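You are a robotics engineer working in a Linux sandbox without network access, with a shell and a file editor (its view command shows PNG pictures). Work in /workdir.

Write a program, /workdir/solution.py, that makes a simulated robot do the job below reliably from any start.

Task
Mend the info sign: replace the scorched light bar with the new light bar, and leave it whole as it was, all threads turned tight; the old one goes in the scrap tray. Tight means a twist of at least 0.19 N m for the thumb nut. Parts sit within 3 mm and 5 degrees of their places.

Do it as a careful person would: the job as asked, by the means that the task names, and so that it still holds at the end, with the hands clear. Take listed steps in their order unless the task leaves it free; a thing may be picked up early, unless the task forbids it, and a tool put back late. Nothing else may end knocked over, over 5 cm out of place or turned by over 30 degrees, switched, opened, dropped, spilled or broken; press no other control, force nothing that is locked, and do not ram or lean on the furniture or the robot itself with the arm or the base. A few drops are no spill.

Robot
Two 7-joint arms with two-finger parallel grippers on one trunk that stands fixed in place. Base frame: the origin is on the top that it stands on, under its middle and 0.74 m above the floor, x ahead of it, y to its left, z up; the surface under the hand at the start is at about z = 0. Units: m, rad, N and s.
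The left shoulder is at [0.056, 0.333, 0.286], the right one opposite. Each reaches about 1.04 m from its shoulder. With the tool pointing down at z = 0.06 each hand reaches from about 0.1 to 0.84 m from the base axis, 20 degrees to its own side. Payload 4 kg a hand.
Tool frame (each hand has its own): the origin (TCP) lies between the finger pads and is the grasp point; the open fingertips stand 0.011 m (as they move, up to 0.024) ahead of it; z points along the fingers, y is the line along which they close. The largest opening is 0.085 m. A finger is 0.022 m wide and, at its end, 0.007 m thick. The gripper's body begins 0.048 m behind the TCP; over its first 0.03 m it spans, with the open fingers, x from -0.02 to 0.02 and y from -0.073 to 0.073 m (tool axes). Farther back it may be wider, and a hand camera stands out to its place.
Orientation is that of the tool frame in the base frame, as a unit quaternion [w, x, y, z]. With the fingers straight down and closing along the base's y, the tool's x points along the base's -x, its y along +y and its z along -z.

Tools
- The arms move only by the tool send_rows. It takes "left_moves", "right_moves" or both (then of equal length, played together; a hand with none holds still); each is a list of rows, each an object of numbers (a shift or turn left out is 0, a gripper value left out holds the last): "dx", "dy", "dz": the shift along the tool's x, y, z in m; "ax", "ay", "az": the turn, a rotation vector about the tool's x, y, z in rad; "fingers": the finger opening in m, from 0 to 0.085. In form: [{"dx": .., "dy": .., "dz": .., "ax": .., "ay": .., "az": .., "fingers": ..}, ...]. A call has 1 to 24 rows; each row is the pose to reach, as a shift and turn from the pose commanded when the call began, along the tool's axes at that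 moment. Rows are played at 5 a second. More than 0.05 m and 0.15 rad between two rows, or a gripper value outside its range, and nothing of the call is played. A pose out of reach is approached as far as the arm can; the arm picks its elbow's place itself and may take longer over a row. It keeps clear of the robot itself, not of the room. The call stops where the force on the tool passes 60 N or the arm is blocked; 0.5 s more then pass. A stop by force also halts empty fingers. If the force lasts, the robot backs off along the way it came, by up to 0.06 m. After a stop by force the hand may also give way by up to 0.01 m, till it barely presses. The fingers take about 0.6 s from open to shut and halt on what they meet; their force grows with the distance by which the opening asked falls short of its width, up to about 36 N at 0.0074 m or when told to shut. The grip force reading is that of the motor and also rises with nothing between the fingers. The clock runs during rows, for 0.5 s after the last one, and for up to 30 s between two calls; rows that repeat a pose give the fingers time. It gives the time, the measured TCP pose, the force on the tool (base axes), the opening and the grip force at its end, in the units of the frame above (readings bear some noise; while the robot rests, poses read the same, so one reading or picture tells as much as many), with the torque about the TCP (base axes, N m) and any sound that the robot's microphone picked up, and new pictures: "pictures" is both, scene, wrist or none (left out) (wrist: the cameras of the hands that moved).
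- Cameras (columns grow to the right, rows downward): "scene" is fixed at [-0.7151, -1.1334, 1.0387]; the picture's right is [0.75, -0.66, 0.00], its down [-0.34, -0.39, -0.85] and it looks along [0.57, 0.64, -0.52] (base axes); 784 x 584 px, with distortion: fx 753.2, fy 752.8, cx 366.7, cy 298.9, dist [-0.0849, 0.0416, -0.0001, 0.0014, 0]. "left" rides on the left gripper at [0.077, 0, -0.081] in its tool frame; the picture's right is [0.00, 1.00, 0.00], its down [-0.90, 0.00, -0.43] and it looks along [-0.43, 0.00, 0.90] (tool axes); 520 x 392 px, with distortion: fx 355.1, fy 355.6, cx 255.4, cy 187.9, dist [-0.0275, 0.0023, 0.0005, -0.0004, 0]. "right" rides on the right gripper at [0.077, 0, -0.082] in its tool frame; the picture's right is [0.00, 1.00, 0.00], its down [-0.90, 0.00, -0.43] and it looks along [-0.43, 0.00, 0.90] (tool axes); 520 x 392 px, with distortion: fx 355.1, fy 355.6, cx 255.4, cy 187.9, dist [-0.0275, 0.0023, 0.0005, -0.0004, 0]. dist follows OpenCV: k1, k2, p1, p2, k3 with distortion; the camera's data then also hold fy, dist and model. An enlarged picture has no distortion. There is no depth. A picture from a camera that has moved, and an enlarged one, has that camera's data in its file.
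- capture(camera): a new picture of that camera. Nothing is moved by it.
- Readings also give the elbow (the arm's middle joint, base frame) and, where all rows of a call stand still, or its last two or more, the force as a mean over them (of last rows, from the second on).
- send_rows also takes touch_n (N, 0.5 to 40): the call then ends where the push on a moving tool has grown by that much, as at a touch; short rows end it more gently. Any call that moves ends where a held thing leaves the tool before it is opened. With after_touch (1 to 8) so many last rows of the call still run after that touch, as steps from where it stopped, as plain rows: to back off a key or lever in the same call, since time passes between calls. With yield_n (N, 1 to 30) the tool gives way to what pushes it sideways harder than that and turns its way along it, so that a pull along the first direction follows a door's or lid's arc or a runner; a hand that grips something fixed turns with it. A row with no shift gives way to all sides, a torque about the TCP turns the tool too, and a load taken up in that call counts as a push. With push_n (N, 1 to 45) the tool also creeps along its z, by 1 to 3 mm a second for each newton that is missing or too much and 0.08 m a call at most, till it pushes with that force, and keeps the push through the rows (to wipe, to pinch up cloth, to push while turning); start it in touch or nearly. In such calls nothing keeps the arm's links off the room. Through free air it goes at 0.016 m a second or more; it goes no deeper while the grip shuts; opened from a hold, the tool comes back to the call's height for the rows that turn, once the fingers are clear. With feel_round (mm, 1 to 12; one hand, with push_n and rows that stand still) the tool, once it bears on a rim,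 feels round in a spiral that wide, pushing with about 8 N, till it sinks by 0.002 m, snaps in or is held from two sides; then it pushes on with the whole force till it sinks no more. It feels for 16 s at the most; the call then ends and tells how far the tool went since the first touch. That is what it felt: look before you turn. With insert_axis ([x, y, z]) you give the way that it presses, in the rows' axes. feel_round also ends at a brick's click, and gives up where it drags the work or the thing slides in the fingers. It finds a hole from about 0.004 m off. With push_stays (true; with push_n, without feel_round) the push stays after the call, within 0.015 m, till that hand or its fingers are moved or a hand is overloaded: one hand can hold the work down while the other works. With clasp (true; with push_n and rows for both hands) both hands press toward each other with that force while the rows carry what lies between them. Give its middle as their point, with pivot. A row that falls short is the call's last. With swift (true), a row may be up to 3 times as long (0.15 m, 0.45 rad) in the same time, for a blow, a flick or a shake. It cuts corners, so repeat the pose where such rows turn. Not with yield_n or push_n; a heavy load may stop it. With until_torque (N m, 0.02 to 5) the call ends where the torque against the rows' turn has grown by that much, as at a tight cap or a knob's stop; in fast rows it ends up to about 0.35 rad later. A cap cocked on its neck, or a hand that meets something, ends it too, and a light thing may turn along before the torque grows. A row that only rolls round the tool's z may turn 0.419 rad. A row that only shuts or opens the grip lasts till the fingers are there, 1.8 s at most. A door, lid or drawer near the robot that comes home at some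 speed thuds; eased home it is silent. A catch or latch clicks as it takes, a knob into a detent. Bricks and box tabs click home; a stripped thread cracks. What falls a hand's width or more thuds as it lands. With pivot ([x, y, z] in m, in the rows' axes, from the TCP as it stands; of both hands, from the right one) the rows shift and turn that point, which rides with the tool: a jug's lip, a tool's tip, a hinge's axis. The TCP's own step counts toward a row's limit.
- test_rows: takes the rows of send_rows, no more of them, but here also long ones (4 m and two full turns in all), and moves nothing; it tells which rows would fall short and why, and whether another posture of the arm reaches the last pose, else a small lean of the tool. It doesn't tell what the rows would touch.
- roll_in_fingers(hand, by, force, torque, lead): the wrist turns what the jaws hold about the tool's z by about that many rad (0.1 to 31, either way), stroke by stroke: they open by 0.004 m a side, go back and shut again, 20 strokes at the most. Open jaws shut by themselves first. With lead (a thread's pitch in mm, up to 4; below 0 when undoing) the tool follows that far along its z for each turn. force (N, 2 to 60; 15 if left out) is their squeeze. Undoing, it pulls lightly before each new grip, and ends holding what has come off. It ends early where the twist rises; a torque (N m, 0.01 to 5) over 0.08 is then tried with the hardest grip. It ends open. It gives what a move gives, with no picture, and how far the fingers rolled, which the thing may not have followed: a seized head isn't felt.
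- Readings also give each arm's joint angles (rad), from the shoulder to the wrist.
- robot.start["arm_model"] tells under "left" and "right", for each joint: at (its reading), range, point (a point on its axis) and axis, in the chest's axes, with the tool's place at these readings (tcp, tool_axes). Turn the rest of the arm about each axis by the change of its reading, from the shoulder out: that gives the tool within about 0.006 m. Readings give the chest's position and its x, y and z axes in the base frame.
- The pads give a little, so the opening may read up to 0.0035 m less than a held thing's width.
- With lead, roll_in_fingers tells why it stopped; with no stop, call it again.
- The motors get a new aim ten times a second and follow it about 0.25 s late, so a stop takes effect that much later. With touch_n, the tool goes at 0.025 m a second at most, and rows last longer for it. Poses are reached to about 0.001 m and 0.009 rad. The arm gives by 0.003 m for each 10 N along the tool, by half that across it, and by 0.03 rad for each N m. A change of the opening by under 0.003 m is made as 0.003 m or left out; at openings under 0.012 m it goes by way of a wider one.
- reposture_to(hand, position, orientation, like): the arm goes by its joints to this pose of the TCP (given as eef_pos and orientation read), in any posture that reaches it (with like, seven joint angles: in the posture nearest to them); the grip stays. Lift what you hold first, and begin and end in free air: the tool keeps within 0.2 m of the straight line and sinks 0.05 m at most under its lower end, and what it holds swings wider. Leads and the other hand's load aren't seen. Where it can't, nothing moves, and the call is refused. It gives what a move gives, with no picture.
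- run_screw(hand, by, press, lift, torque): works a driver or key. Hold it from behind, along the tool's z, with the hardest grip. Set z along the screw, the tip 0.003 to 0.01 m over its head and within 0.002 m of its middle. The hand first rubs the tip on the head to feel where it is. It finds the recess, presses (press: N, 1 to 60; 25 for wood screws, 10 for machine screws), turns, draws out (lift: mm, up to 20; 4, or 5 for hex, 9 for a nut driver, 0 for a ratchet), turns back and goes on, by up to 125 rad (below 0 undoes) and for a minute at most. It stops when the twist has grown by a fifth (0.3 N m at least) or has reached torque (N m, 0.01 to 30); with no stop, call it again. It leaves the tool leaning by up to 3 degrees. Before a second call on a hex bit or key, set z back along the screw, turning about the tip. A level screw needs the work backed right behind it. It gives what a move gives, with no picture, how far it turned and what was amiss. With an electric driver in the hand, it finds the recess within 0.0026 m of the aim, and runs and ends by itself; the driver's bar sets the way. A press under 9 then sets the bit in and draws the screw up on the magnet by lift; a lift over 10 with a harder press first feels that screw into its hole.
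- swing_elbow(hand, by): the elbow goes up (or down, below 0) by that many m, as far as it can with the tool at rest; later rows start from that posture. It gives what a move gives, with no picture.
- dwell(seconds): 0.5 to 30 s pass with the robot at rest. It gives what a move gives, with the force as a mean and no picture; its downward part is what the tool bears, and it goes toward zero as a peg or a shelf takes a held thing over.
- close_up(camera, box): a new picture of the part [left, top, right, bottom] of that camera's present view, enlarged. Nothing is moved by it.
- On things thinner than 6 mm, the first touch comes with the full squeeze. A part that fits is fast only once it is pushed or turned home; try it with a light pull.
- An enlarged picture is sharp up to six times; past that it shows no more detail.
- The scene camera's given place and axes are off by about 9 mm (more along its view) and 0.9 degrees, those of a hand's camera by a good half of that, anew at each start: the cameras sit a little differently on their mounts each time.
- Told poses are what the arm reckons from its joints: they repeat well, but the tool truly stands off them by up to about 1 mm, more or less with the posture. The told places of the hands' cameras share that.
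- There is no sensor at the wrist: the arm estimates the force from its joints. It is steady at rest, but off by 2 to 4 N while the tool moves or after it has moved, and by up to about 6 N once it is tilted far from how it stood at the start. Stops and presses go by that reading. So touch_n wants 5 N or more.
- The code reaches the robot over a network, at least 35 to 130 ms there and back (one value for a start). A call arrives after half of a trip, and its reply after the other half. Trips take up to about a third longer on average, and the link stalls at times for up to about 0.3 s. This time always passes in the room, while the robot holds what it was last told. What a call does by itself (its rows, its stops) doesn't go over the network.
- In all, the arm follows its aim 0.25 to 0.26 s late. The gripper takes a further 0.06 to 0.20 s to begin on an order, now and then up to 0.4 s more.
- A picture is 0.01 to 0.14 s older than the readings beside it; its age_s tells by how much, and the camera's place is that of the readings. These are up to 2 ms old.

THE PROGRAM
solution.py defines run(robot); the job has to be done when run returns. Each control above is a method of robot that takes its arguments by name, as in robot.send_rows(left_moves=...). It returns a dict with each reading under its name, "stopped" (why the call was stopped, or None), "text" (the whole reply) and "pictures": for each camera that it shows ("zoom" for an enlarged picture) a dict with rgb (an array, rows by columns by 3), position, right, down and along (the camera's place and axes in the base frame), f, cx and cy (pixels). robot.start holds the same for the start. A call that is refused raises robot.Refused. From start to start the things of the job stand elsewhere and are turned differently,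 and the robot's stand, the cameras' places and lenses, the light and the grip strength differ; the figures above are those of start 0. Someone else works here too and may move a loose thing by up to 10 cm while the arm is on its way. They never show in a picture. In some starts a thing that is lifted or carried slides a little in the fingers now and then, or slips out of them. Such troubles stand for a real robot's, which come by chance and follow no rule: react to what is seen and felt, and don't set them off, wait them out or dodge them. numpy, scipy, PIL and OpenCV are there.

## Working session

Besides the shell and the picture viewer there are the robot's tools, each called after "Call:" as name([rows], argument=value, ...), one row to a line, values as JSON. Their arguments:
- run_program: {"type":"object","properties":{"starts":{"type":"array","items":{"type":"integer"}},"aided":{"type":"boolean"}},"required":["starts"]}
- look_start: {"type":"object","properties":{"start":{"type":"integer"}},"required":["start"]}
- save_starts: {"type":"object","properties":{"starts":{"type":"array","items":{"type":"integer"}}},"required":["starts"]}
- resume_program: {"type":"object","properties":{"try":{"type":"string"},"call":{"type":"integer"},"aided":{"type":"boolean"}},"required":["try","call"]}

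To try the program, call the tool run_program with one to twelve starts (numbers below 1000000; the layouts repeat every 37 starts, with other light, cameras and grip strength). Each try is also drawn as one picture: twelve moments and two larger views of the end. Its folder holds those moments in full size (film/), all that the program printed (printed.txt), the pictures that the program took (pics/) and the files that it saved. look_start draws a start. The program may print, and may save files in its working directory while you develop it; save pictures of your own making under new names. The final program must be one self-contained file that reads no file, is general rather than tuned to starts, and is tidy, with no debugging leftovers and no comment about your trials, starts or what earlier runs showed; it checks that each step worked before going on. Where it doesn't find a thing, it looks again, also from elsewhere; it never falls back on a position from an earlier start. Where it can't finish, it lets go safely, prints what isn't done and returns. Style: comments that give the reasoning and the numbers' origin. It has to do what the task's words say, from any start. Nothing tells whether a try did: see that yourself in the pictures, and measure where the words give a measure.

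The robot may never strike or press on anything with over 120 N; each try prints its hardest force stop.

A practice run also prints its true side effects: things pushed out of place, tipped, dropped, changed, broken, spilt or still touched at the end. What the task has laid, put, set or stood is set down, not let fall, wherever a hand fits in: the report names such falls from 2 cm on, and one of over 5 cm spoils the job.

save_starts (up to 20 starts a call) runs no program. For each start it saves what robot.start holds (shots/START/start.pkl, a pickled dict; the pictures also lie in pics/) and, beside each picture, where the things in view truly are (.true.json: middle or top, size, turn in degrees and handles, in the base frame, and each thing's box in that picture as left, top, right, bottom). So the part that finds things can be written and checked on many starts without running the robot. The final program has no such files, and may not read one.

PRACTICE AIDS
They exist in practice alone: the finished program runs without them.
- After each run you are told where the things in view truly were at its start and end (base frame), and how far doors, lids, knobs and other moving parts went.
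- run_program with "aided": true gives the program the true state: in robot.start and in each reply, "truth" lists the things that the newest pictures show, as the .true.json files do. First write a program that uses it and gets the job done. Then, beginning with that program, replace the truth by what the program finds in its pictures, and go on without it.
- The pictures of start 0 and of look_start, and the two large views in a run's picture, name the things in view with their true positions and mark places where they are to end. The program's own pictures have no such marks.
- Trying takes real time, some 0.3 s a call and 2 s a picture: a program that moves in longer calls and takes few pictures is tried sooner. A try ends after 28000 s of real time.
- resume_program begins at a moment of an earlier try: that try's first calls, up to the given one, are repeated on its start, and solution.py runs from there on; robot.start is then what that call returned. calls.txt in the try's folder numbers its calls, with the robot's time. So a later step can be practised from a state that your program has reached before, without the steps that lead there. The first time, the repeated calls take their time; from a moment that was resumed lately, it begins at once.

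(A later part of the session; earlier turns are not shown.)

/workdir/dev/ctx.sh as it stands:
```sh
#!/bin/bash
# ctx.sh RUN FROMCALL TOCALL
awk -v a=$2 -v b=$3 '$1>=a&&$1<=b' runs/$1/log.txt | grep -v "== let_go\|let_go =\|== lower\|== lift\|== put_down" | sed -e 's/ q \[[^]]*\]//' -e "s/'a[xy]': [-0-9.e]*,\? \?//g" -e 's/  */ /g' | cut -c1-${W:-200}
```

View /workdir/dev/m.jpg

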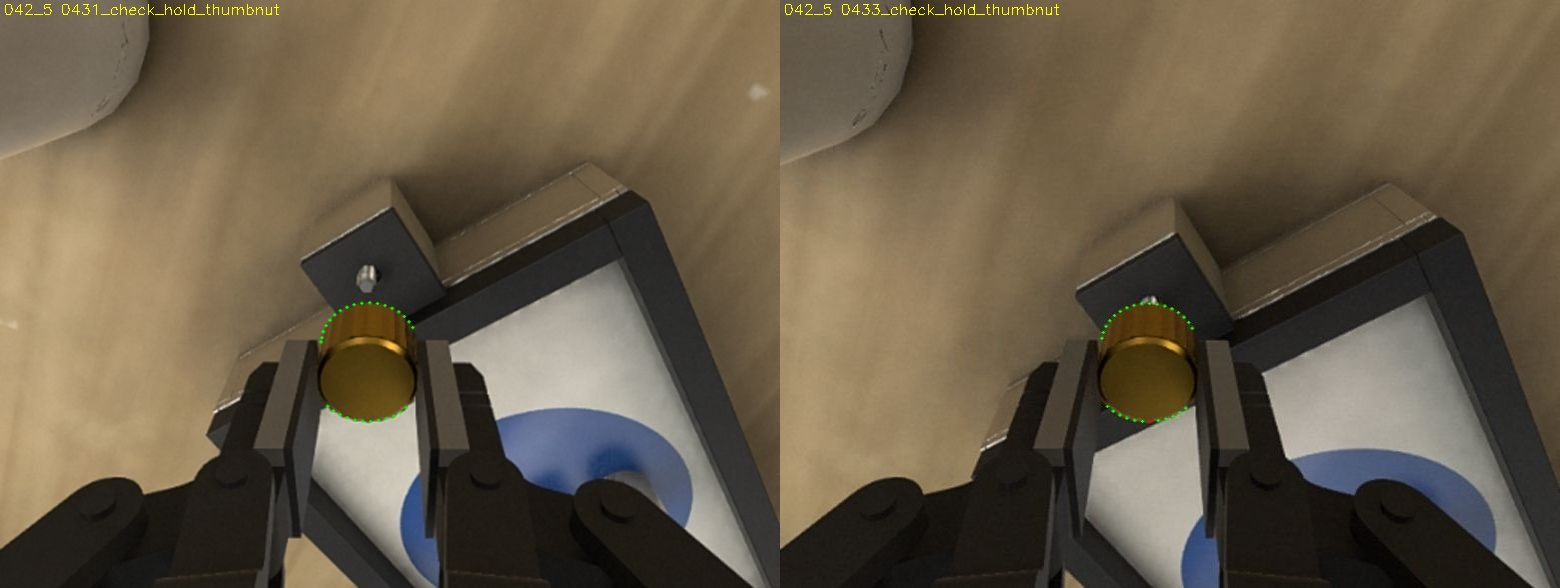

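```bash
cd /workdir; W=200 dev/ctx.sh 042_start25 300 420 | grep -v " swin " | cut -c1-200
```

```text
 300 649.9 L repo -> (380.1 194.1 144.4 | 0.08 0.24 -89.84) F [ 0.1 -1.4 -0.2] Tz -0.07 w 0.0853 
 301 649.9 measure face (380.7 208.9 12.9 | 0.06 0.04 0.21) d [ 0.41 0.12 -0.13 0.06 0.04 0.24] s1.00 n160 fits 1 TRUE [382. 209.] z13 y0.0 t0
 302 650.9 L send 2x{'dx': -0.0005, 'dy': 0.0006, 'dz': 0.0645, 'az': -0.0008} -> (380.6 193.0 80.7 | -0.24 0.08 -89.92) F [0. 1.2 0.7] Tz 0.09 w 0.0853 
 303 650.9 measure face (380.4 208.8 13.2 | 0.04 0.01 0.08) d [-0.3 -0.14 0.22 0.04 0.01 -0.12] s1.00 n149 fits 1 TRUE [382. 209.] z13 y0.0 t0
 304 652.4 L send 1x{'fingers': 0.034} -> (381.3 193.5 80.1 | -0.16 0.16 -89.92) F [-0.2 0.9 0.7] Tz 0.18 w 0.0335 
 305 654.3 L send 1x{'dx': 0.0002, 'dy': -0.0007, 'dz': 0.0349, } {'touch_n': 8} -> (380.3 193.8 45.6 | -0.08 -0.41 -89.84) F [ 0.2 0.8 -0.4] Tz 0.03 w 0.0335 
 306 655.5 L send 1x{'fingers': 0.0} -> (380.1 193.8 45.5 | -0.00 -0.32 -89.84) F [-0.9 0. 0.2] Tz 0.17 w 0.0219 
 307 656.5 L send 1x{'dx': -0.0001, 'dz': -0.012} {'touch_n': 8} -> (379.1 193.6 57.7 | -0.08 -0.41 -89.84) F [-0.5 0.6 -4.4] Tz 0.0 w 0.0219 
 308 657.4 L send 2x{'dx': -0.0004, 'dy': -0.0001, 'dz': -0.0599} -> (380.0 193.5 117.7 | -0.08 -0.41 -89.84) F [-0.3 -1. -3.8] Tz 0.01 w 0.0219 
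 309 659.9 L repo -> (298.8 -110.0 117.2 | 0.06 -0.61 -147.23) F [ 0.8 0.5 -3.3] Tz 0.11 w 0.0219 
 310 659.9 check_hold face (310.7 -102.3 84.7 | -0.27 -0.18 -57.24) d [-0.4 -0.65 -0.14 -0.02 -0.14 0.07] s0.92 n96 fits 1 TRUE [ 312. -102.] z84 y-57.0 t0
 310 659.9 measure sign (311.4 -102.4 0.0 | 0.00 -0.00 -57.06) d [0. 0. 0. 0. 0. 0.] s0.00 n0 fits 1 TRUE [ 312. -103.] z0 y-57.0 t0
 311 661.8 L send 1x{'dx': 0.0009, 'dy': 0.0006, 'dz': 0.0323, 'az': -0.003} {'touch_n': 8} -> (298.9 -110.3 84.7 | -0.25 -0.04 -146.65) F [ 0.1 -0.7 -3. ] Tz 0.13 w 0.0219 
 312 661.8 check_hold face (311.0 -101.7 52.2 | 0.26 0.22 -56.63) d [-0.37 0.32 -0.12 -0.03 0.09 0.03] s0.88 n97 fits 1 TRUE [ 312. -102.] z52 y-57.0 t0
 312 661.8 measure sign (311.4 -102.4 0.0 | 0.00 -0.00 -57.06) d [0. 0. 0. 0. 0. 0.] s0.00 n0 fits 1 TRUE [ 312. -103.] z0 y-57.0 t0
 313 662.7 L send 1x{'dx': 0.0003, 'dy': 0.0006, 'dz': 0.0037, 'az': 0.0076} -> (299.9 -111.1 81.3 | 0.25 -0.79 -147.12) F [ 0.1 0.4 -0.9] Tz 0.08 w 0.0219 
 314 663.5 L send 1x{'dx': -0.0001, 'dy': -0.0006, 'dz': 0.0023, 'az': -0.0006} -> (299.7 -110.5 79.5 | -0.17 -0.19 -147.23) F [-1.1 -0.5 -2.2] Tz 0.14 w 0.0219 
 315 664.2 L send 1x{'dx': -0.0003, 'dz': 0.0025, 'az': -0.0025} -> (299.8 -110.3 76.6 | -0.32 -0.26 -147.12) F [-0.2 0.1 -1.2] Tz -0.04 w 0.0219 
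 316 665.0 L send 1x{'dx': -0.0005, 'dy': 0.0001, 'dz': 0.0016, 'az': -0.0006} -> (299.1 -111.3 75.3 | 0.23 -0.43 -147.12) F [-0.2 -0.2 -1.3] Tz -0.02 w 0.0219 
 317 666.7 L send 11x{'dx': 0.0002, 'dy': -0.0001, 'dz': 0.0213} {'touch_n': 6} -> (298.8 -111.2 68.5 | 0.12 -0.39 -147.12) F [-0.5 0.4 0.1] Tz 0.06 w 0.0219 STOP stopped in row 6 (left hand): the for
 317 666.7 lower = -0.0005
 317 666.7 == ease_in left 
 318 667.7 L send 1x{'fingers': 0.034} -> (298.9 -111.4 68.7 | 0.12 -0.39 -147.12) F [0.6 0. 0.2] Tz 0.13 w 0.0343 
 319 668.5 L send 1x{'dx': -0.0002, 'dy': 0.0001, 'dz': -0.035} -> (299.4 -111.2 104.0 | 0.24 -0.79 -147.01) F [-0.2 -0.4 -0.7] Tz -0.07 w 0.0343 
 320 669.7 L send 1x{'fingers': 0.085} -> (299.5 -110.4 103.5 | 0.21 -0.90 -147.01) F [-0.6 0.6 -0.8] Tz -0.01 w 0.0853 
 322 670.7 L send 2x{'dx': -0.001, 'dy': 0.0002, 'dz': -0.065} -> (299.0 -110.5 167.9 | 0.32 -0.93 -147.01) F [-0.4 0. 0.2] Tz 0.05 w 0.0853 
 323 670.7 measure sign (311.5 -103.1 0.5 | -0.01 -0.01 -57.06) d [ 0.62 -0.36 0.5 -0.01 -0.01 0. ] s0.98 n172 fits 1 TRUE [ 312. -103.] z0 y-57.0 t0
 323 670.7 measure face (310.8 -103.0 35.9 | 0.11 0.05 -57.04) d [-0.08 -0.09 -0.03 0.19 0.2 0.06] s1.00 n304 fits 1 TRUE [ 312. -103.] z36 y-57.0 t0
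 323 670.7 #### step 13 cpu 27
 323 670.7 == fit_in frame
 323 670.7 == choose frame 
 323 670.7 choose = 0.4749 left (45.0 -78.5 26.5 | 0.00 -0.00 180.00) (311.5 -103.1 40.5 | -0.01 -0.01 -57.06)
 324 675.8 L repo -> (270.4 -183.5 166.4 | 0.00 0.00 122.87) F [-0.4 1. 0.5] Tz 0.01 w 0.0853 
 325 675.8 measure sign (311.5 -103.8 0.7 | 0.03 -0.15 -57.08) d [ 0.6 -0.36 0.66 0.03 -0.15 -0.02] s0.98 n265 fits 1 TRUE [ 312. -103.] z0 y-57.0 t0
 326 676.8 L send 2x{'dx': -0.0001, 'dy': 0.0003, 'dz': 0.0644, 'az': -0.0012} -> (270.1 -183.7 102.9 | 0.00 0.00 122.87) F [0.3 0.5 0.3] Tz 0.0 w 0.0853 
 327 676.8 measure sign (311.5 -103.9 0.7 | -0.04 -0.24 -57.07) d [ 0.03 -0.05 0.75 -0.04 -0.24 0.01] s0.98 n404 fits 1 TRUE [ 312. -103.] z0 y-57.0 t0
 327 676.8 == close_in left frame 
 328 679.4 L repo -> (426.0 131.4 126.0 | -0.00 0.34 180.00) F [-1.1 -1.7 -0.6] Tz -0.03 w 0.0853 
 329 679.4 measure frame (380.3 209.2 -0.1 | 0.06 -0.08 0.10) d [-0.24 0.01 -0.07 0.06 -0.08 -0.09] s0.91 n253 fits 1 TRUE [381. 210.] z0 y0.0 t0
 330 680.5 L send 2x{'dx': -0.0009, 'dy': 0.0006, 'dz': 0.0646, 'az': -0.0017} -> (425.2 130.4 61.1 | -0.12 -0.34 -179.77) F [-0.5 0.1 0.3] Tz 0.07 w 0.0853 
 331 680.5 measure frame (379.6 209.7 0.7 | -0.04 -0.01 0.19) d [-0.74 0.5 0.66 -0.04 -0.01 0.09] s0.98 n114 fits 1 TRUE [381. 210.] z0 y0.0 t0
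 332 681.9 L send 1x{'fingers': 0.025} -> (425.0 130.5 61.1 | -0.00 -0.23 -179.77) F [-0.3 0.3 0.6] Tz 0.13 w 0.0248 
 333 683.8 L send 1x{'dy': -0.0009, 'dz': 0.0339, 'az': 0.0007} {'touch_n': 8} -> (425.0 131.2 27.4 | -0.00 -0.23 -179.77) F [-0.7 -0.3 1.1] Tz 0.03 w 0.0248 
 334 685.0 L send 1x{'fingers': 0.0} -> (425.1 131.2 27.5 | -0.00 -0.23 -179.77) F [ 0.4 -0.1 1.4] Tz 0.07 w 0.0127 
 335 686.6 L send 1x{'dx': -0.0001, 'dz': -0.022} {'touch_n': 8} -> (424.7 131.2 49.8 | -0.00 -0.23 -179.77) F [-1. -0.1 -1.1] Tz 0.12 w 0.0 STOP stopped in row 1 (left hand): the held thing left the 
 335 686.6 TROUBLE the frame slipped out of the fingers
 336 688.1 L send 1x{'fingers': 0.008} -> (424.6 131.3 49.7 | -0.12 -0.23 -179.77) F [-1. -0.1 -1.2] Tz 0.13 w 0.0081 
 337 689.2 L send 2x{'dx': -0.0002, 'dy': -0.0001, 'dz': -0.0593} -> (424.7 131.3 109.6 | -0.00 -0.23 -179.77) F [-0.2 -0.8 -1.1] Tz 0.05 w 0.0081 
 338 690.7 L send 1x{'fingers': 0.085} -> (424.8 131.3 108.6 | -0.00 -0.23 -179.77) F [-0.3 0.2 -1.2] Tz -0.01 w 0.0853 
 338 690.7 == find frame
 339 698.0 L repo -> (267.7 134.1 360.2 | -0.03 -0.11 34.30) F [ 0.6 -0.6 -0.8] Tz -0.08 w 0.0853 
 341 701.3 L repo -> (369.2 75.7 359.8 | 0.01 -0.16 85.38) F [-1.2 1.1 0.4] Tz 0.03 w 0.0853 
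 343 706.5 L repo -> (500.2 268.4 359.4 | 0.09 -0.14 -154.35) F [-0.8 -2. -0.5] Tz -0.01 w 0.0853 
 344 706.5 == identify frame 
 344 706.5 guesses (380.0 208.2 -0.4 | -0.12 -0.06 -179.24) s0.98 n1256 (381.9 51.4 -1.6 | -0.68 0.06 -179.26) s0.39 n930 (322.3 365.0 5.2 | -4.29 -0.63 -179.14) s0.37 n1118 (426.4 366.3 4.1 | 3.74 0.
 345 718.6 L repo -> (399.0 513.0 409.0 | 0.22 0.14 -118.56) F [ 1.6 -1.7 0.1] Tz 0.08 w 0.0853 
 346 721.0 L repo -> (199.4 619.2 450.2 | 0.25 0.07 -82.71) F [ 1. 0. -0.5] Tz -0.04 w 0.0853 
 347 724.5 R repo -> (557.4 -322.0 358.8 | 1.91 -1.50 -142.40) F [-1. -0.1 2.2] Tz -0.05 w 0.0853 
 348 727.8 R repo -> (331.6 241.4 200.2 | 0.36 -0.01 -34.19) F [1.6 0.7 0.7] Tz 0.03 w 0.0853 
 350 731.4 R repo -> (556.7 -330.0 357.6 | 0.51 -0.29 -98.76) F [-0.1 2.7 -0.4] Tz -0.12 w 0.0853 
 351 734.9 R repo -> (199.9 -620.1 449.8 | 0.03 0.23 -163.79) F [ 1.3 1.5 -0.2] Tz -0.16 w 0.0853 
 352 737.2 L repo -> (397.7 489.7 323.8 | -0.36 0.50 -114.08) F [-0.3 0.9 -0.1] Tz -0.05 w 0.0853 
 353 739.6 L repo -> (427.7 240.9 199.2 | -0.36 -0.01 -145.56) F [-0.5 1.3 0.8] Tz -0.01 w 0.0853 
 354 739.6 close frame (379.5 207.9 -0.8 | -0.18 0.15 0.77) d [-0.56 -0.31 -0.36 -0.3 0.1 0. ] s0.96 n810 fits 1 TRUE [381. 208.] z0 y1.0 t0
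 354 739.6 == fit_in frame
 354 739.6 == choose frame 
 354 739.6 choose = 0.5242 left (45.0 -78.5 26.5 | 0.00 -0.00 180.00) (311.4 -103.7 40.7 | -0.04 -0.24 -57.07)
 355 743.1 L repo -> (270.1 -184.1 167.2 | 0.04 0.41 123.03) F [-0.4 0.7 -0.9] Tz 0.08 w 0.0853 
 356 743.1 measure sign (311.2 -103.6 0.5 | 0.06 -0.16 -57.02) d [-0.38 -0.13 0.49 0.06 -0.16 0.05] s0.98 n262 fits 1 TRUE [ 312. -103.] z0 y-57.0 t0
 357 744.2 L send 2x{'dx': -0.0006, 'dy': 0.0001, 'dz': 0.0647, 'az': 0.0017} -> (269.3 -184.2 102.7 | -0.05 0.10 123.03) F [ 0. -0.6 0. ] Tz 0.05 w 0.0853 
 358 744.2 measure sign (311.3 -103.5 0.3 | 0.06 -0.13 -57.01) d [-0.02 0.15 0.25 0.06 -0.13 0.02] s0.97 n402 fits 1 TRUE [ 312. -103.] z0 y-57.0 t0
 358 744.2 == close_in left frame 
 359 746.8 L repo -> (425.5 130.1 125.7 | 0.23 -0.00 -179.20) F [ 0. -0.8 -0.3] Tz -0.01 w 0.0853 
 360 746.8 measure frame (379.4 207.8 -0.5 | 0.00 -0.07 0.78) d [-0.05 -0.05 -0.5 0. -0.07 0.02] s0.88 n250 fits 1 TRUE [381. 208.] z0 y1.0 t0
 361 747.9 L send 2x{'dy': -0.0001, 'dz': 0.0647, 'az': 0.0004} -> (425.8 130.1 61.0 | 0.11 -0.12 -179.20) F [-0.2 -0.5 0.1] Tz -0.02 w 0.0853 
 362 747.9 measure frame (379.5 208.1 0.6 | -0.03 -0.01 0.78) d [ 0.08 0.3 0.58 -0.03 -0.01 -0. ] s0.98 n112 fits 1 TRUE [381. 208.] z0 y1.0 t0
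 363 749.2 L send 1x{'fingers': 0.025} -> (425.7 130.1 61.4 | 0.11 -0.12 -179.20) F [-0.3 -0.5 -0.3] Tz -0.02 w 0.0248 
 364 751.2 L send 1x{'dx': -0.0001, 'dy': -0.0003, 'dz': 0.0343, 'az': 0.0004} {'touch_n': 8} -> (425.4 130.6 26.5 | 0.11 -0.12 -179.20) F [-0.3 -0.6 1. ] Tz -0.06 w 0.0248 
 365 752.2 L send 1x{'fingers': 0.0} -> (425.4 130.5 26.6 | 0.11 -0.12 -179.20) F [-0.7 -1.2 0.9] Tz -0.09 w 0.0127 
 366 753.6 L send 1x{'dz': -0.022} {'touch_n': 8} -> (425.0 129.8 49.2 | -0.00 -0.11 -179.20) F [ 1.5 0. -3.1] Tz -0.13 w 0.0127 
 367 754.6 L send 2x{'dx': -0.0001, 'dz': -0.0618} -> (424.9 130.2 111.3 | -0.11 0.00 -179.20) F [ 1.1 0. -2.3] Tz -0.13 w 0.0127 
 368 757.0 L repo -> (269.8 -184.1 111.5 | 0.05 -0.10 123.28) F [ 1. 1.3 -2.4] Tz 0.09 w 0.0127 
 369 757.0 check_hold frame (310.1 -104.4 84.7 | 0.17 0.78 -56.69) d [ 0.26 -0.88 -0.85 0.14 0.81 0.05] s1.00 n54 fits 1 TRUE [ 311. -104.] z84 y-57.0 t0
 369 757.0 measure sign (310.9 -103.9 0.2 | -0.01 0.00 -59.15) d [ 0.08 -0.55 0.21 -0.01 0. -2.15] s0.79 n57 fits 1 TRUE [ 312. -103.] z0 y-57.0 t0
 370 758.5 L send 1x{'dx': -0.0037, 'dy': 0.0008, 'dz': 0.0176, 'az': 0.043} {'touch_n': 8} -> (267.1 -180.3 93.5 | 0.16 0.88 120.67) F [ 0.9 -1.3 -1.2] Tz -0.05 w 0.0127 
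 371 758.5 check_hold frame (311.0 -103.3 65.7 | 0.09 -0.50 -59.28) d [ 0.2 -0.34 -0.14 0.02 -0.3 0.02] s0.96 n54 fits 1 TRUE [ 312. -103.] z63 y-59.0 t1
 371 758.5 measure sign (311.3 -103.4 0.2 | -0.00 0.00 -57.05) d [-0.24 0.6 0.17 -0. 0. 2.1 ] s0.94 n36 fits 1 TRUE [ 312. -103.] z0 y-57.0 t0
 372 759.4 L send 1x{'dx': 0.0008, 'dy': 0.0003, 'dz': 0.0037, 'az': -0.0023} -> (267.5 -182.3 90.0 | 0.38 0.48 120.67) F [-0.5 -0.2 0.4] Tz -0.02 w 0.0127 
 373 760.1 L send 1x{'dx': -0.001, 'dy': -0.0004, 'dz': 0.0022, 'az': -0.0023} -> (267.2 -181.3 87.4 | -0.06 0.10 120.67) F [-0.4 0. 0.1] Tz 0.07 w 0.0127 
 374 761.0 L send 1x{'dy': -0.0001, 'dz': 0.0016, 'az': -0.0023} -> (267.6 -181.0 85.2 | 0.44 0.38 121.02) F [ 0. 0.4 -1.1] Tz 0.02 w 0.0127 
 375 761.7 L send 1x{'dy': 0.0003, 'dz': 0.0014, 'az': 0.0039} -> (267.4 -181.3 85.1 | 0.54 0.44 121.02) F [-0.2 -0.1 -1.1] Tz -0.04 w 0.0127 
 376 763.2 L send 16x{'dx': -0.0002, 'dy': -0.0003, 'dz': 0.0319} {'touch_n': 6} -> (267.0 -181.0 80.4 | 0.20 0.11 121.02) F [ 0. 0.3 -1.9] Tz 0.02 w 0.0127 STOP stopped in row 5 (left hand): the forc
 376 763.2 lower = 0.0129
 376 763.2 == ease_in left 
 377 764.4 L send 3x{} {'push_n': 8} -> (267.5 -181.6 78.4 | -0.52 0.23 121.08) F [-1.5 0. 6.1] Tz 0.13 w 0.0132 
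 378 779.3 L send 3x{} {'push_n': 8, 'feel_round': 2} -> (270.4 -179.9 69.1 | -0.88 0.17 121.85) F [ 0. -0.5 -0.7] Tz -0.29 w 0.0132 STOP stopped in row 3 (left hand): it sank and bears again, or is h
 378 779.3 TROUBLE the frame didn't go into its place
 378 779.3 == park_load left
 379 780.3 L send 2x{'dx': 0.0001, 'dy': -0.0007, 'dz': -0.0439} -> (270.4 -179.1 112.9 | -0.78 0.22 121.85) F [-0.3 0. -2. ] Tz -0.02 w 0.0132 
 380 782.9 L repo -> (424.0 133.1 113.0 | -0.00 0.69 179.66) F [ 1.4 -2.1 -2.2] Tz 0.17 w 0.0132 
 381 782.9 check_hold frame (380.1 211.5 85.5 | 0.22 0.61 -0.42) d [-0.36 1.05 -0. -0.02 0.91 -0.13] s1.00 n60 fits 1 TRUE [381. 212.] z84 y0.0 t2
 382 786.4 L send 2x{'dx': -0.0007, 'dy': 0.0011, 'dz': 0.0728, 'az': -0.0073} {'touch_n': 8} -> (424.2 131.6 39.4 | 0.35 0.80 -179.77) F [-0.7 0. -0.3] Tz 0.07 w 0.0127 
 383 786.4 check_hold frame (379.5 209.5 12.0 | -0.22 0.22 0.06) d [-0.08 0.09 0.59 -0.09 -0.27 -0.09] s0.98 n56 fits 1 TRUE [380. 210.] z11 y0.0 t2
 384 789.1 L send 14x{'dx': -0.0004, 'dy': -0.0002, 'dz': 0.027} {'touch_n': 6} -> (424.3 131.2 25.8 | 0.23 1.37 -179.77) F [-0.1 0.5 -0.9] Tz 0.01 w 0.0127 STOP stopped in row 10 (left hand): the for
 384 789.1 lower = -0.0019
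 385 790.1 L send 1x{'fingers': 0.025} -> (424.3 131.2 25.9 | 0.35 0.92 -179.77) F [ 0.1 -0.7 -0.5] Tz 0.19 w 0.0251 
 386 790.8 L send 1x{'dx': 0.0006, 'dy': 0.0002, 'dz': -0.035} -> (424.2 131.6 60.8 | 0.35 1.03 -179.77) F [-0.4 -0.2 -0.3] Tz 0.05 w 0.0251 
 387 792.2 L send 1x{'fingers': 0.085} -> (424.3 131.7 60.7 | 0.35 1.03 -179.77) F [-0.5 0.4 -0.9] Tz 0.0 w 0.0848 
 389 793.4 L send 2x{'dx': 0.0012, 'dy': 0.0004, 'dz': -0.065} -> (424.4 131.5 125.8 | 0.35 1.03 -179.77) F [ 0. 0.8 -1.1] Tz -0.17 w 0.0848 
 390 793.4 measure frame (379.5 209.0 -0.5 | -0.07 -0.00 0.42) d [-0.4 -0.14 -0.54 -0.07 -0. 0.36] s0.89 n357 fits 1 TRUE [381. 209.] z0 y0.0 t0
 390 793.4 == fit_in frame
 390 793.4 == choose frame 
 390 793.4 choose = 0.5245 left (45.0 -78.5 26.5 | 0.00 -0.00 180.00) (310.9 -103.9 40.2 | -0.01 0.00 -59.15)
 391 796.0 L repo -> (266.1 -183.0 166.5 | -0.14 -0.21 120.92) F [0.7 1.8 0.3] Tz 0.09 w 0.0848 
 392 796.0 measure sign (311.2 -103.8 0.3 | 0.04 -0.14 -57.05) d [ 0.12 0.3 0.27 0.04 -0.14 2.11] s0.98 n261 fits 1 TRUE [ 312. -103.] z0 y-57.0 t0
 393 797.0 L send 2x{'dx': 0.0003, 'dy': -0.0003, 'dz': 0.0648, 'az': 0.0013} -> (266.9 -183.2 101.5 | -0.16 0.04 121.02) F [0.2 0.2 1.3] Tz 0.06 w 0.0848 
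 394 797.0 measure sign (311.2 -103.9 0.4 | -0.06 -0.25 -57.06) d [ 0.05 -0.03 0.39 -0.06 -0.25 -0.01] s0.98 n401 fits 1 TRUE [ 312. -103.] z0 y-57.0 t0
 394 797.0 == close_in left frame 
 395 799.6 L repo -> (425.2 131.4 126.0 | 0.12 0.11 -179.54) F [-0.2 -0.6 -0.2] Tz 0.0 w 0.0848 
 396 799.6 measure frame (379.3 209.0 -0.0 | 0.10 -0.02 0.46) d [-0.24 -0.07 -0.03 0.1 -0.02 0.04] s0.94 n251 fits 1 TRUE [381. 209.] z0 y0.0 t0
 397 800.7 L send 2x{'dx': -0.0005, 'dy': 0.0005, 'dz': 0.0646, } -> (424.2 130.4 61.1 | -0.11 -0.11 -179.66) F [-0.3 -0.2 0. ] Tz 0.12 w 0.0848 
 398 800.7 measure frame (379.2 208.9 0.6 | -0.03 -0.01 0.38) d [-0.05 -0.03 0.57 -0.03 -0.01 -0.08] s0.98 n114 fits 1 TRUE [381. 209.] z0 y0.0 t0
 399 802.1 L send 1x{'fingers': 0.025} -> (424.2 130.3 61.4 | -0.11 0.00 -179.66) F [-0.2 -0.3 -0.2] Tz 0.18 w 0.0248 
 400 804.1 L send 1x{'dx': 0.0005, 'dy': -0.0004, 'dz': 0.0343, 'az': -0.0006} {'touch_n': 8} -> (425.3 131.2 27.1 | -0.11 0.00 -179.66) F [-1.5 0.8 1.1] Tz 0.0 w 0.0248 
 401 805.0 L send 1x{'fingers': 0.0} -> (424.5 130.7 27.1 | -0.11 0.00 -179.54) F [0. 1.2 1.2] Tz -0.03 w 0.0127 
 402 806.4 L send 1x{'dz': -0.022} {'touch_n': 8} -> (425.3 130.9 49.6 | 0.12 0.11 -179.54) F [ 0.1 -0.3 -2.8] Tz 0.05 w 0.0127 
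 403 807.4 L send 2x{'dx': 0.0001, 'dy': 0.0001, 'dz': -0.063} -> (425.0 130.7 112.4 | 0.12 0.11 -179.54) F [ 0.7 0.6 -2.3] Tz -0.1 w 0.0127 
 404 809.9 L repo -> (269.0 -184.6 112.0 | -0.05 0.10 123.03) F [ 1.5 1.1 -1.3] Tz -0.02 w 0.0127 
 405 809.9 check_hold frame (310.3 -105.4 84.6 | 0.04 0.54 -56.95) d [ 0.74 -0.83 -0.73 0.13 0.65 0.11] s1.00 n55 fits 1 TRUE [ 311. -106.] z84 y-57.0 t0
 405 809.9 measure sign (311.7 -103.0 -0.0 | -0.01 -0.00 -56.89) d [-0.43 0.94 -0.03 -0.01 -0. 0.17] s0.75 n16 fits 1 TRUE [ 312. -103.] z0 y-57.0 t0
 406 811.3 L send 1x{'dx': -0.0015, 'dy': -0.0016, 'dz': 0.0175, 'az': 0.0019} {'touch_n': 8} -> (270.3 -181.2 94.4 | 0.02 0.92 123.13) F [-1.2 0.2 -1.1] Tz 0.03 w 0.0127 
 407 811.3 check_hold frame (311.7 -102.5 66.1 | -0.01 -0.45 -56.89) d [ 0.2 0.03 -0.15 0.02 -0.17 -0.04] s1.00 n56 fits 1 TRUE [ 313. -102.] z64 y-57.0 t1
 407 811.3 measure sign (311.4 -103.5 0.4 | -0.00 0.01 -57.67) d [-0.24 0.42 0.36 -0. 0.01 -0.61] s0.95 n44 fits 1 TRUE [ 312. -103.] z0 y-57.0 t0
 408 812.2 L send 1x{'dx': 0.0005, 'dy': 0.0013, 'dz': 0.0038, 'az': 0.003} -> (268.8 -183.5 90.1 | 0.22 1.03 122.61) F [ 0.1 -0.2 -0.3] Tz -0.01 w 0.0127 
 409 812.9 L send 1x{'dx': -0.0006, 'dy': -0.0012, 'dz': 0.0015, 'az': -0.006} -> (270.2 -181.6 88.9 | -0.17 0.56 123.13) F [-1.1 0. -0.5] Tz 0.23 w 0.0127 
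 410 813.7 L send 1x{'dx': 0.0003, 'dy': 0.001, 'dz': 0.0023, 'az': 0.0029} -> (269.4 -183.3 86.7 | -0.17 0.56 123.13) F [ 0.4 -0.2 -0.7] Tz 0.0 w 0.0127 
 411 814.4 L send 1x{'dx': -0.0007, 'dy': -0.0006, 'dz': 0.0021, 'az': 0.0029} -> (269.9 -181.3 84.2 | 0.27 0.93 122.77) F [ 0.2 -1. -0.5] Tz 0.01 w 0.0127 
 412 817.5 L send 16x{'dx': -0.0005, 'dy': -0.0001, 'dz': 0.0302} {'touch_n': 6} -> (269.5 -181.9 67.0 | 0.24 0.52 122.77) F [-0.6 0.4 8.3] Tz 0.26 w 0.0127 STOP stopped in row 12 (left hand): the for
 412 817.5 lower = -0.0017
 412 817.5 == ease_in left 
 413 818.4 L send 1x{'fingers': 0.025} -> (269.4 -181.8 67.1 | 0.17 0.88 122.61) F [0.1 0.3 0.2] Tz -0.09 w 0.0251 
 414 819.1 L send 1x{'dx': 0.0005, 'dy': 0.0001, 'dz': -0.035} -> (269.7 -181.7 102.5 | 0.22 1.03 122.61) F [ 0. 0.2 -0.1] Tz 0.02 w 0.0251 
 415 820.3 L send 1x{'fingers': 0.085} -> (269.8 -181.9 102.5 | 0.22 1.03 122.61) F [ 0.1 0.3 -0.1] Tz 0.01 w 0.0853 
 417 821.3 L send 2x{'dx': 0.0012, 'dy': 0.0002, 'dz': -0.065} -> (269.6 -181.8 167.3 | 0.22 1.03 122.61) F [ 0.3 0.8 -0.9] Tz 0.19 w 0.0853 
 418 821.3 measure sign (311.3 -103.2 -0.6 | 0.00 -0.00 -57.32) d [-0.58 0.48 -0.56 0. -0. -0.26] s1.00 n81 fits 1 TRUE [ 312. -103.] z0 y-57.0 t0
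 418 821.3 measure frame (311.1 -103.0 39.1 | -0.13 -0.02 -57.25) d [-0.38 0.08 0.38 0.11 0.03 -0. ] s0.93 n368 fits 1 TRUE [ 312. -103.] z40 y-57.0 t0
 418 821.3 #### step 14 cpu 39
 418 821.3 == screw_on thumb nut
 418 821.3 == plan_strokes thumb nut
 418 821.3 plan_strokes = right -4.7921 -0.7921
 418 821.3 == start_thread right thumb nut 
 418 821.3 == choose thumb nut 
 418 821.3 choose = 0.3501 right (0.0 0.0 33.5 | 0.00 -0.00 -90.00) (389.6 -225.2 44.5 | 0.00 0.00 -147.32)
 418 821.3 == close_in right thumb nut 
 419 825.2 L repo -> (520.2 317.4 327.1 | 0.03 0.46 -171.62) F [-0.4 -1.9 -0.6] Tz 0.13 w 0.0853 
 420 828.8 L repo -> (199.5 620.0 449.8 | 0.41 -0.03 -105.44) F [ 0.2 -0.9 -0.1] Tz 0.07 w 0.0853 
```

```bash
cd /workdir; W=200 dev/ctx.sh 042_start25 421 700 | grep -v " swin \| repo " | cut -c1-190 | awk 'NR<=75 || /TROUBLE|####|twist_borne =|recognise|lower =/' | head -150; cat dev/rec.py
```

```text
 423 838.9 measure thumb nut (359.8 -329.7 -0.0 | -0.00 0.00 -179.87) d [-0.56 -0.49 -0. -0. 0. 0. ] s1.00 n55 fits 1 TRUE [ 361. -330.] z0 y-178.0 t0
 424 839.9 R send 2x{'dx': -0.0003, 'dy': -0.001, 'dz': 0.0649, 'az': 0.0005} -> (360.1 -329.7 68.2 | -0.00 -0.16 90.16) F [-0.6 1.3 1.4] Tz -0.01 w 0.0853 
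 425 839.9 measure thumb nut (359.8 -329.7 -0.0 | -0.00 0.00 -179.87) d [-0.03 0.03 -0.03 -0. 0. 0. ] s1.00 n55 fits 1 TRUE [ 361. -330.] z0 y-178.0 t0
 426 841.3 R send 1x{'fingers': 0.037} -> (360.2 -329.7 68.6 | -0.08 -0.08 90.16) F [-0.7 1.2 1.3] Tz -0.01 w 0.0367 
 427 843.3 R send 1x{'dx': 0.0001, 'dy': 0.0004, 'dz': 0.0351, 'az': 0.0005} {'touch_n': 8} -> (359.2 -330.2 33.3 | -0.00 -0.16 90.16) F [-0.2 1.2 2.1] Tz -0.03 w 0.0367 
 428 844.4 R send 1x{'fingers': 0.0} -> (360.4 -329.8 33.3 | -0.00 -0.16 90.16) F [-0.2 1.7 1.5] Tz -0.03 w 0.0248 
 429 845.7 R send 1x{'dz': -0.017} {'touch_n': 8} -> (360.0 -330.0 51.1 | -0.08 -0.08 90.16) F [ 0.5 0.5 -1.9] Tz -0.13 w 0.0248 
 430 846.6 R send 2x{'dx': -0.0001, 'dy': -0.0001, 'dz': -0.0673} -> (359.4 -329.7 118.1 | -0.00 -0.16 90.32) F [ 0.1 0.7 -0.9] Tz -0.11 w 0.0248 
 433 858.4 check_hold thumb nut (389.0 -225.4 89.1 | -0.11 -0.24 44.43) d [-0.91 0.26 -0.02 -0. -0. -0. ] s1.00 n30 fits 1 TRUE [ 390. -225.] z89 y47.0 t0
 433 858.4 measure sign (311.0 -103.8 -0.2 | -0.04 0.03 -57.27) d [ 0.44 -0.61 -0.25 -0.04 0.03 0.05] s0.98 n165 fits 1 TRUE [ 312. -103.] z0 y-57.0 t0
 434 860.0 R send 1x{'dx': -0.0006, 'dy': 0.0001, 'dz': 0.0235, 'az': -0.0042} {'touch_n': 8} -> (389.1 -226.5 99.2 | -0.21 -0.09 -45.18) F [0. 0.9 0.9] Tz -0.13 w 0.0248 
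 435 860.0 check_hold thumb nut (388.8 -227.0 65.8 | 0.07 0.21 44.79) d [-0.09 -0.39 -0.1 0. 0. -0. ] s1.00 n31 fits 1 TRUE [ 390. -227.] z66 y47.0 t0
 435 860.0 measure sign (311.2 -103.9 -0.1 | -0.04 0.03 -57.27) d [ 0.15 0.13 -0.07 -0.04 0.03 -0. ] s0.99 n156 fits 1 TRUE [ 312. -103.] z0 y-57.0 t0
 436 860.9 R send 1x{'dx': 0.0003, 'dy': 0.0013, 'dz': 0.0039, 'az': 0.0022} -> (390.1 -224.5 95.5 | -0.32 -0.13 -45.03) F [0.4 0.9 0.7] Tz -0.19 w 0.0248 
 437 861.7 R send 1x{'dx': -0.0005, 'dy': -0.0009, 'dz': 0.0022, 'az': 0.0048} -> (390.7 -225.6 93.5 | 0.24 -0.27 -45.69) F [0.5 1.2 0.1] Tz -0.07 w 0.0248 
 438 862.4 R send 1x{'dx': 0.0007, 'dy': -0.0005, 'dz': 0.0022, 'az': -0.0067} -> (389.5 -225.0 90.4 | -0.32 -0.13 -45.03) F [0.6 0.6 0.7] Tz -0.02 w 0.0248 
 439 863.3 R send 1x{'dx': -0.0005, 'dy': -0.0001, 'dz': 0.0011, 'az': 0.0048} -> (389.5 -226.2 90.1 | 0.11 0.04 -45.54) F [ 0.2 0.2 -0.5] Tz 0.01 w 0.0248 
 440 864.9 R send 14x{'dz': 0.0268} {'touch_n': 6} -> (389.9 -225.6 84.6 | 0.26 -0.02 -45.54) F [0.8 0.6 1.8] Tz -0.03 w 0.0248 STOP stopped in row 5 (right hand): the force on the tool chan
 440 864.9 lower = 0.0063
 440 864.9 == ease_in right 
 441 871.5 R send 10x{'az': 4.0} {'push_n': 6} -> (389.9 -225.4 84.2 | -0.31 -0.34 85.22) F [2.5 1.9 4.1] Tz 0.02 w 0.0248 
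 442 873.0 R send 1x{'fingers': 0.037} -> (389.8 -225.5 84.1 | -0.31 -0.34 85.06) F [1. 0.5 0.9] Tz 0.0 w 0.0373 
 444 874.6 R send 1x{'dx': 0.0005, 'dy': 0.0003, 'dz': 0.0005, 'az': -0.0081} -> (389.3 -225.8 83.1 | 0.25 -0.07 85.54) F [0.9 2.5 0.9] Tz 0.02 w 0.0373 
 445 879.5 R send 13x{'az': -3.9981, 'fingers': 0.0} -> (389.9 -225.5 83.5 | 0.32 0.13 -45.28) F [1.6 1.1 0.5] Tz -0.07 w 0.0243 
 446 882.8 R send 10x{'az': 4.0, 'dz': 0.0006} {'until_torque': 0.4} -> (388.8 -226.1 83.3 | -0.24 -0.09 85.22) F [-0.3 -1.2 1.3] Tz -0.07 w 0.0243 
 447 887.4 R send 13x{'az': -4.0038, 'fingers': 0.0} -> (389.3 -226.5 83.0 | -0.15 0.06 -45.18) F [-0.9 -0.1 1.1] Tz -0.05 w 0.0248 
 448 890.7 R send 10x{'az': 4.0, 'dz': 0.0006} {'until_torque': 0.4} -> (389.1 -225.5 82.2 | -0.01 0.16 85.70) F [-4.3 1.7 -0.1] Tz 0.0 w 0.0248 
 449 895.6 R send 13x{'az': -3.9953, 'fingers': 0.0} -> (389.3 -226.6 83.0 | -0.09 0.21 -45.39) F [-0.9 1.1 0.8] Tz -0.06 w 0.0248 
 450 898.9 R send 10x{'az': 4.0, 'dz': 0.0006} {'until_torque': 0.4} -> (388.9 -225.5 82.4 | -0.08 -0.08 85.38) F [-2.8 2.3 2. ] Tz -0.08 w 0.0248 
 451 904.8 R send 13x{'az': -4.0009, 'fingers': 0.0} -> (389.2 -226.1 81.7 | -0.11 -0.04 -45.28) F [-0.5 0.1 0.3] Tz 0.06 w 0.024 
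 452 908.1 R send 10x{'az': 4.0, 'dz': 0.0006} {'until_torque': 0.4} -> (389.5 -225.7 80.9 | -0.16 -0.01 85.22) F [-1.7 -0.9 1.4] Tz -0.03 w 0.024 
 453 913.0 R send 13x{'az': -4.0038, 'fingers': 0.0} -> (389.3 -225.8 81.1 | 0.26 -0.02 -45.18) F [0.3 0.9 1.3] Tz -0.05 w 0.0248 
 454 916.3 R send 10x{'az': 4.0, 'dz': 0.0006} {'until_torque': 0.4} -> (389.2 -226.1 80.7 | 0.08 -0.08 85.22) F [-0.6 0.3 0.3] Tz -0.17 w 0.0248 
 455 921.0 R send 13x{'az': -4.0038, 'fingers': 0.0} -> (389.7 -226.4 81.0 | -0.04 0.11 -44.77) F [-1.7 1. 1.3] Tz -0.05 w 0.0248 
 456 924.4 R send 10x{'az': 4.0, 'dz': 0.0006} {'until_torque': 0.4} -> (389.3 -225.5 80.4 | -0.16 -0.01 85.54) F [-4.5 -0.9 2.3] Tz -0.12 w 0.0248 
 457 929.0 R send 13x{'az': -3.9981, 'fingers': 0.0} -> (389.2 -226.0 80.2 | 0.06 0.15 -45.03) F [-0.3 0.4 0.7] Tz 0.02 w 0.0243 
 458 932.5 R send 10x{'az': 4.0, 'dz': 0.0006} {'until_torque': 0.4} -> (389.3 -226.0 79.6 | 0.07 0.25 85.70) F [-1.3 0.3 0.2] Tz -0.04 w 0.0243 
 459 937.4 R send 13x{'az': -3.9953, 'fingers': 0.0} -> (389.6 -226.4 79.5 | -0.15 0.06 -45.18) F [-1.4 -0.8 1.2] Tz -0.1 w 0.0248 
 460 940.7 R send 10x{'az': 4.0, 'dz': 0.0006} {'until_torque': 0.4} -> (389.0 -225.7 78.9 | -0.24 -0.09 85.22) F [-1.4 -1.3 -0.5] Tz -0.1 w 0.0248 
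 461 945.9 R send 13x{'az': -4.0038, 'fingers': 0.0} -> (389.2 -226.1 78.4 | 0.04 -0.11 -45.03) F [-0.7 -0.9 2.1] Tz 0.01 w 0.0243 
 462 948.1 R send 10x{'az': 4.0} {'until_torque': 0.4} -> (389.2 -226.1 79.2 | -0.11 0.01 -168.86) F [-0.7 1.2 1.2] Tz -0.54 w 0.0243 STOP stopped in row 7 (right hand): the torque grew by t
 462 948.1 == twist_borne right thumb nut 
 463 950.9 R send 8x{'az': -1.9551} -> (389.5 -225.8 78.9 | 0.10 0.05 -55.69) F [0.5 0.9 0.2] Tz -0.06 w 0.0373 
 464 952.2 R send 1x{'fingers': 0.0} -> (389.1 -225.9 79.0 | 0.15 -0.05 -55.54) F [0.7 0.6 0.4] Tz -0.01 w 0.0243 
 465 953.3 R send 3x{'az': 0.3} -> (389.2 -225.9 79.3 | 0.00 -0.00 -72.75) F [-0.5 1. 1.7] Tz 0.13 w 0.0248 
 465 953.3 twist_borne = 0.14
 465 953.3 == twist_borne right thumb nut 
 466 954.9 R send 4x{'az': -0.2777} -> (389.0 -225.8 78.3 | 0.00 -0.00 -56.97) F [-0.8 0.3 -0.4] Tz 0.01 w 0.0373 
 467 956.0 R send 1x{'fingers': 0.0} -> (389.3 -225.8 78.6 | -0.10 -0.05 -56.97) F [-0.7 -0.3 0. ] Tz 0.17 w 0.0248 
 468 957.2 R send 3x{'az': 0.3} -> (389.3 -225.6 79.5 | -0.07 0.09 -74.31) F [-1.7 2.2 3.9] Tz -0.01 w 0.0248 
 468 957.2 twist_borne = -0.18
 468 957.2 == twist_borne right thumb nut 
 469 958.9 R send 4x{'az': -0.3049} -> (389.0 -226.1 78.7 | -0.05 0.10 -56.72) F [-0.1 2.4 0.1] Tz -0.12 w 0.0373 
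 470 960.1 R send 1x{'fingers': 0.0} -> (389.2 -225.9 78.9 | -0.05 0.10 -56.72) F [ 0.2 2.7 -0.1] Tz -0.13 w 0.0248 
 471 961.2 R send 3x{'az': 0.3} -> (389.0 -225.4 79.5 | -0.14 0.18 -73.74) F [-1.7 3.1 0.5] Tz -0.11 w 0.0248 
 471 961.2 twist_borne = 0.02
 472 963.6 R send 5x{'az': -0.4949, 'fingers': 0.0} -> (389.4 -226.3 79.0 | -0.26 0.02 -45.54) F [1.8 0.5 1.2] Tz -0.1 w 0.0243 
 473 964.5 R send 10x{'az': 4.0, 'dz': 0.0006} {'until_torque': 0.4} -> (389.4 -226.4 79.4 | -0.05 0.10 -52.98) F [0.3 1.4 1.8] Tz -0.29 w 0.0243 STOP stopped in row 2 (right hand): the torq
 473 964.5 == twist_borne right thumb nut 
 474 965.9 R send 3x{'az': 0.0675} -> (389.2 -226.0 78.6 | -0.21 0.15 -56.36) F [0. 1.2 0. ] Tz 0.12 w 0.0373 
 475 967.0 R send 1x{'fingers': 0.0} -> (389.2 -226.0 78.8 | -0.11 0.20 -56.36) F [-0.2 1.1 2. ] Tz 0.16 w 0.0243 
 476 968.2 R send 3x{'az': 0.3} -> (389.2 -225.8 79.4 | -0.14 0.18 -73.17) F [-1. 0.7 1.5] Tz 0.04 w 0.0248 
 476 968.2 twist_borne = -0.12
 476 968.2 == twist_borne right thumb nut 
 477 969.9 R send 4x{'az': -0.2849} -> (389.1 -226.0 78.9 | -0.11 0.20 -56.87) F [0.1 0.6 0. ] Tz -0.05 w 0.0373 
 478 970.9 R send 1x{'fingers': 0.0} -> (389.1 -225.9 78.8 | -0.11 0.20 -57.39) F [ 0.1 0.7 -0.1] Tz -0.02 w 0.0248 
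 479 972.0 R send 3x{'az': 0.3} -> (389.2 -225.8 79.4 | -0.21 0.27 -74.31) F [0.2 2.3 1. ] Tz 0.12 w 0.0248 
 479 972.0 twist_borne = 0.14
 479 972.0 == twist_borne right thumb nut 
 480 973.6 R send 4x{'az': -0.3049} -> (388.9 -225.8 79.0 | -0.20 -0.11 -56.87) F [-1.3 0.9 0.3] Tz -0.16 w 0.0373 
 481 974.7 R send 1x{'fingers': 0.0} -> (389.2 -225.7 79.7 | -0.16 0.05 -56.82) F [0.7 1.5 0.1] Tz -0.27 w 0.0248 
 482 975.9 R send 3x{'az': 0.3} -> (389.3 -225.5 79.5 | -0.23 0.11 -74.15) F [-0.9 -0.5 0.4] Tz 0.23 w 0.0248 
 482 975.9 twist_borne = 0.5
 483 978.3 R send 5x{'az': -0.5021, 'fingers': 0.0} -> (389.3 -225.9 79.3 | -0.11 -0.04 -45.03) F [-0.9 1.2 1.1] Tz 0.01 w 0.0243 
 484 979.2 R send 10x{'az': 4.0, 'dz': 0.0006} {'until_torque': 0.4} -> (389.4 -225.9 79.5 | -0.10 -0.05 -55.03) F [ 0.6 -0.1 1.4] Tz -0.33 w 0.0243 STOP stopped in row 2 (right hand): the t
 487 982.8 twist_borne = 0.26
 490 986.7 twist_borne = 0.14
 493 990.3 twist_borne = 0.22
 498 997.3 twist_borne = 0.0
 501 1001.0 twist_borne = 0.16
 504 1004.8 twist_borne = -0.04
 509 1011.8 twist_borne = 0.15
 512 1015.8 twist_borne = 0.2
 515 1019.9 twist_borne = 0.15
 520 1026.6 twist_borne = 0.02
 523 1030.4 twist_borne = 0.08
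 526 1034.2 twist_borne = 0.16
 531 1041.2 twist_borne = 0.28
 534 1045.1 twist_borne = 0.05
 537 1049.1 twist_borne = -0.01
 542 1056.1 twist_borne = -0.04
 545 1059.8 twist_borne = -0.05
 548 1063.7 twist_borne = -0.05
 553 1070.6 twist_borne = 0.17
 556 1074.4 twist_borne = -0.06
 559 1078.3 twist_borne = -0.02
 564 1085.5 twist_borne = 0.13
 567 1089.5 twist_borne = -0.04
 570 1093.4 twist_borne = 0.29
 575 1100.8 twist_borne = 0.24
 578 1104.7 twist_borne = 0.14
 581 1108.5 twist_borne = -0.06
 586 1115.5 twist_borne = 0.0
 589 1119.3 twist_borne = 0.35
 592 1123.2 twist_borne = 0.23
 597 1130.4 twist_borne = 0.01
 600 1134.2 twist_borne = 0.14
 603 1138.3 twist_borne = 0.1
 608 1145.1 twist_borne = 0.18
 611 1149.0 twist_borne = 0.16
 614 1153.2 twist_borne = 0.12
 619 1160.0 twist_borne = 0.1
 622 1163.9 twist_borne = 0.04
 625 1167.7 twist_borne = 0.28
 630 1174.4 twist_borne = 0.14
 633 1179.2 twist_borne = 0.0
 636 1183.9 twist_borne = 0.1
 641 1192.5 twist_borne = 0.2
 644 1196.3 twist_borne = 0.19
 647 1200.2 twist_borne = 0.21
 652 1207.2 twist_borne = 0.29
 655 1211.0 twist_borne = 0.21
 658 1214.9 twist_borne = 0.26
 664 1219.1 #### step 15 cpu 41
 674 1235.4 TROUBLE the fingers didn't close on the thumb nut
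 697 1287.2 recognise_nut (386.4 47.4 1.3 | 0.00 -0.00 0.00) tilt 0 z-axis [-0. -0. 1.] s0.99 n110 TRUE [387. 47.] z0 y-137.0 t0
from lib import *
import pickle
np.set_printoptions(precision=2,suppress=True,linewidth=200)
def records(run):
    f=open(f'/workdir/runs/{run}/rec.pkl','rb'); V={}; F=[]
    while True:
        try: r=pickle.load(f)
        except Exception: break
        if r[0]=='view': V[r[1]]=(r[2],r[3],len(V))
        else: F.append(dict(r[3],tag=r[1],name=r[2],run=run,V=V))
    return V,F
def getview(run,V,n,mount=None,gain=None):
    hand,d,k=V[n]; files=[f for f in sorted(glob.glob(f'/workdir/runs/{run}/pics/*.png')) if '/000_' not in f]; f=files[k-len(V)]; assert hand in f,(f,hand)
    cam=Camera()
    if mount is not None: cam.mount=mount; cam.gain=gain
    T=d['told']; pic=dict(rgb=cv2.imread(f)[:,:,::-1],right=T[:3,0],down=T[:3,1],along=T[:3,2],position=T[:3,3],f=d['focal'][0],fy=d['focal'][1],cx=d['centre'][0],cy=d['centre'][1],dist=d['dist'])
    v=View(pic,cam,d['tool'],d['opening']); v.truth=d['truth']; v.n=n; return v
def fitviews(f): return [getview(f['run'],f['V'],n,f['mount'],f['gain']) for n in f['views']]
def others(f):
    return [Thing(Shape([np.zeros((0,8))],b),p) for b,p in f['others']]
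import re
def cameras(run,V,upto):
    "mounts (from the log) and gains (from the first survey) as they were at call upto"
    out={}; hand=None
    for l in open(f'/workdir/runs/{run}/log.txt'):
        m=re.match(r' *(\d+) ',l)
        if not m or int(m[1])>upto: break
        if '== calibrate' in l: hand=l.split()[4]
        if 'mount [' in l: x=np.array(l.split('mount [')[1].split(']')[0].split(),float); out[hand]=motion(x[:3]*MM,x[3:]*DEG)
    for hand in out:
        vs=[getview(run,V,n) for n in list(V)[:8] if V[n][0]==hand]; cam=Camera(); balance_colours(cam,vs); out[hand]=(out[hand],cam.gain)
    return out
```

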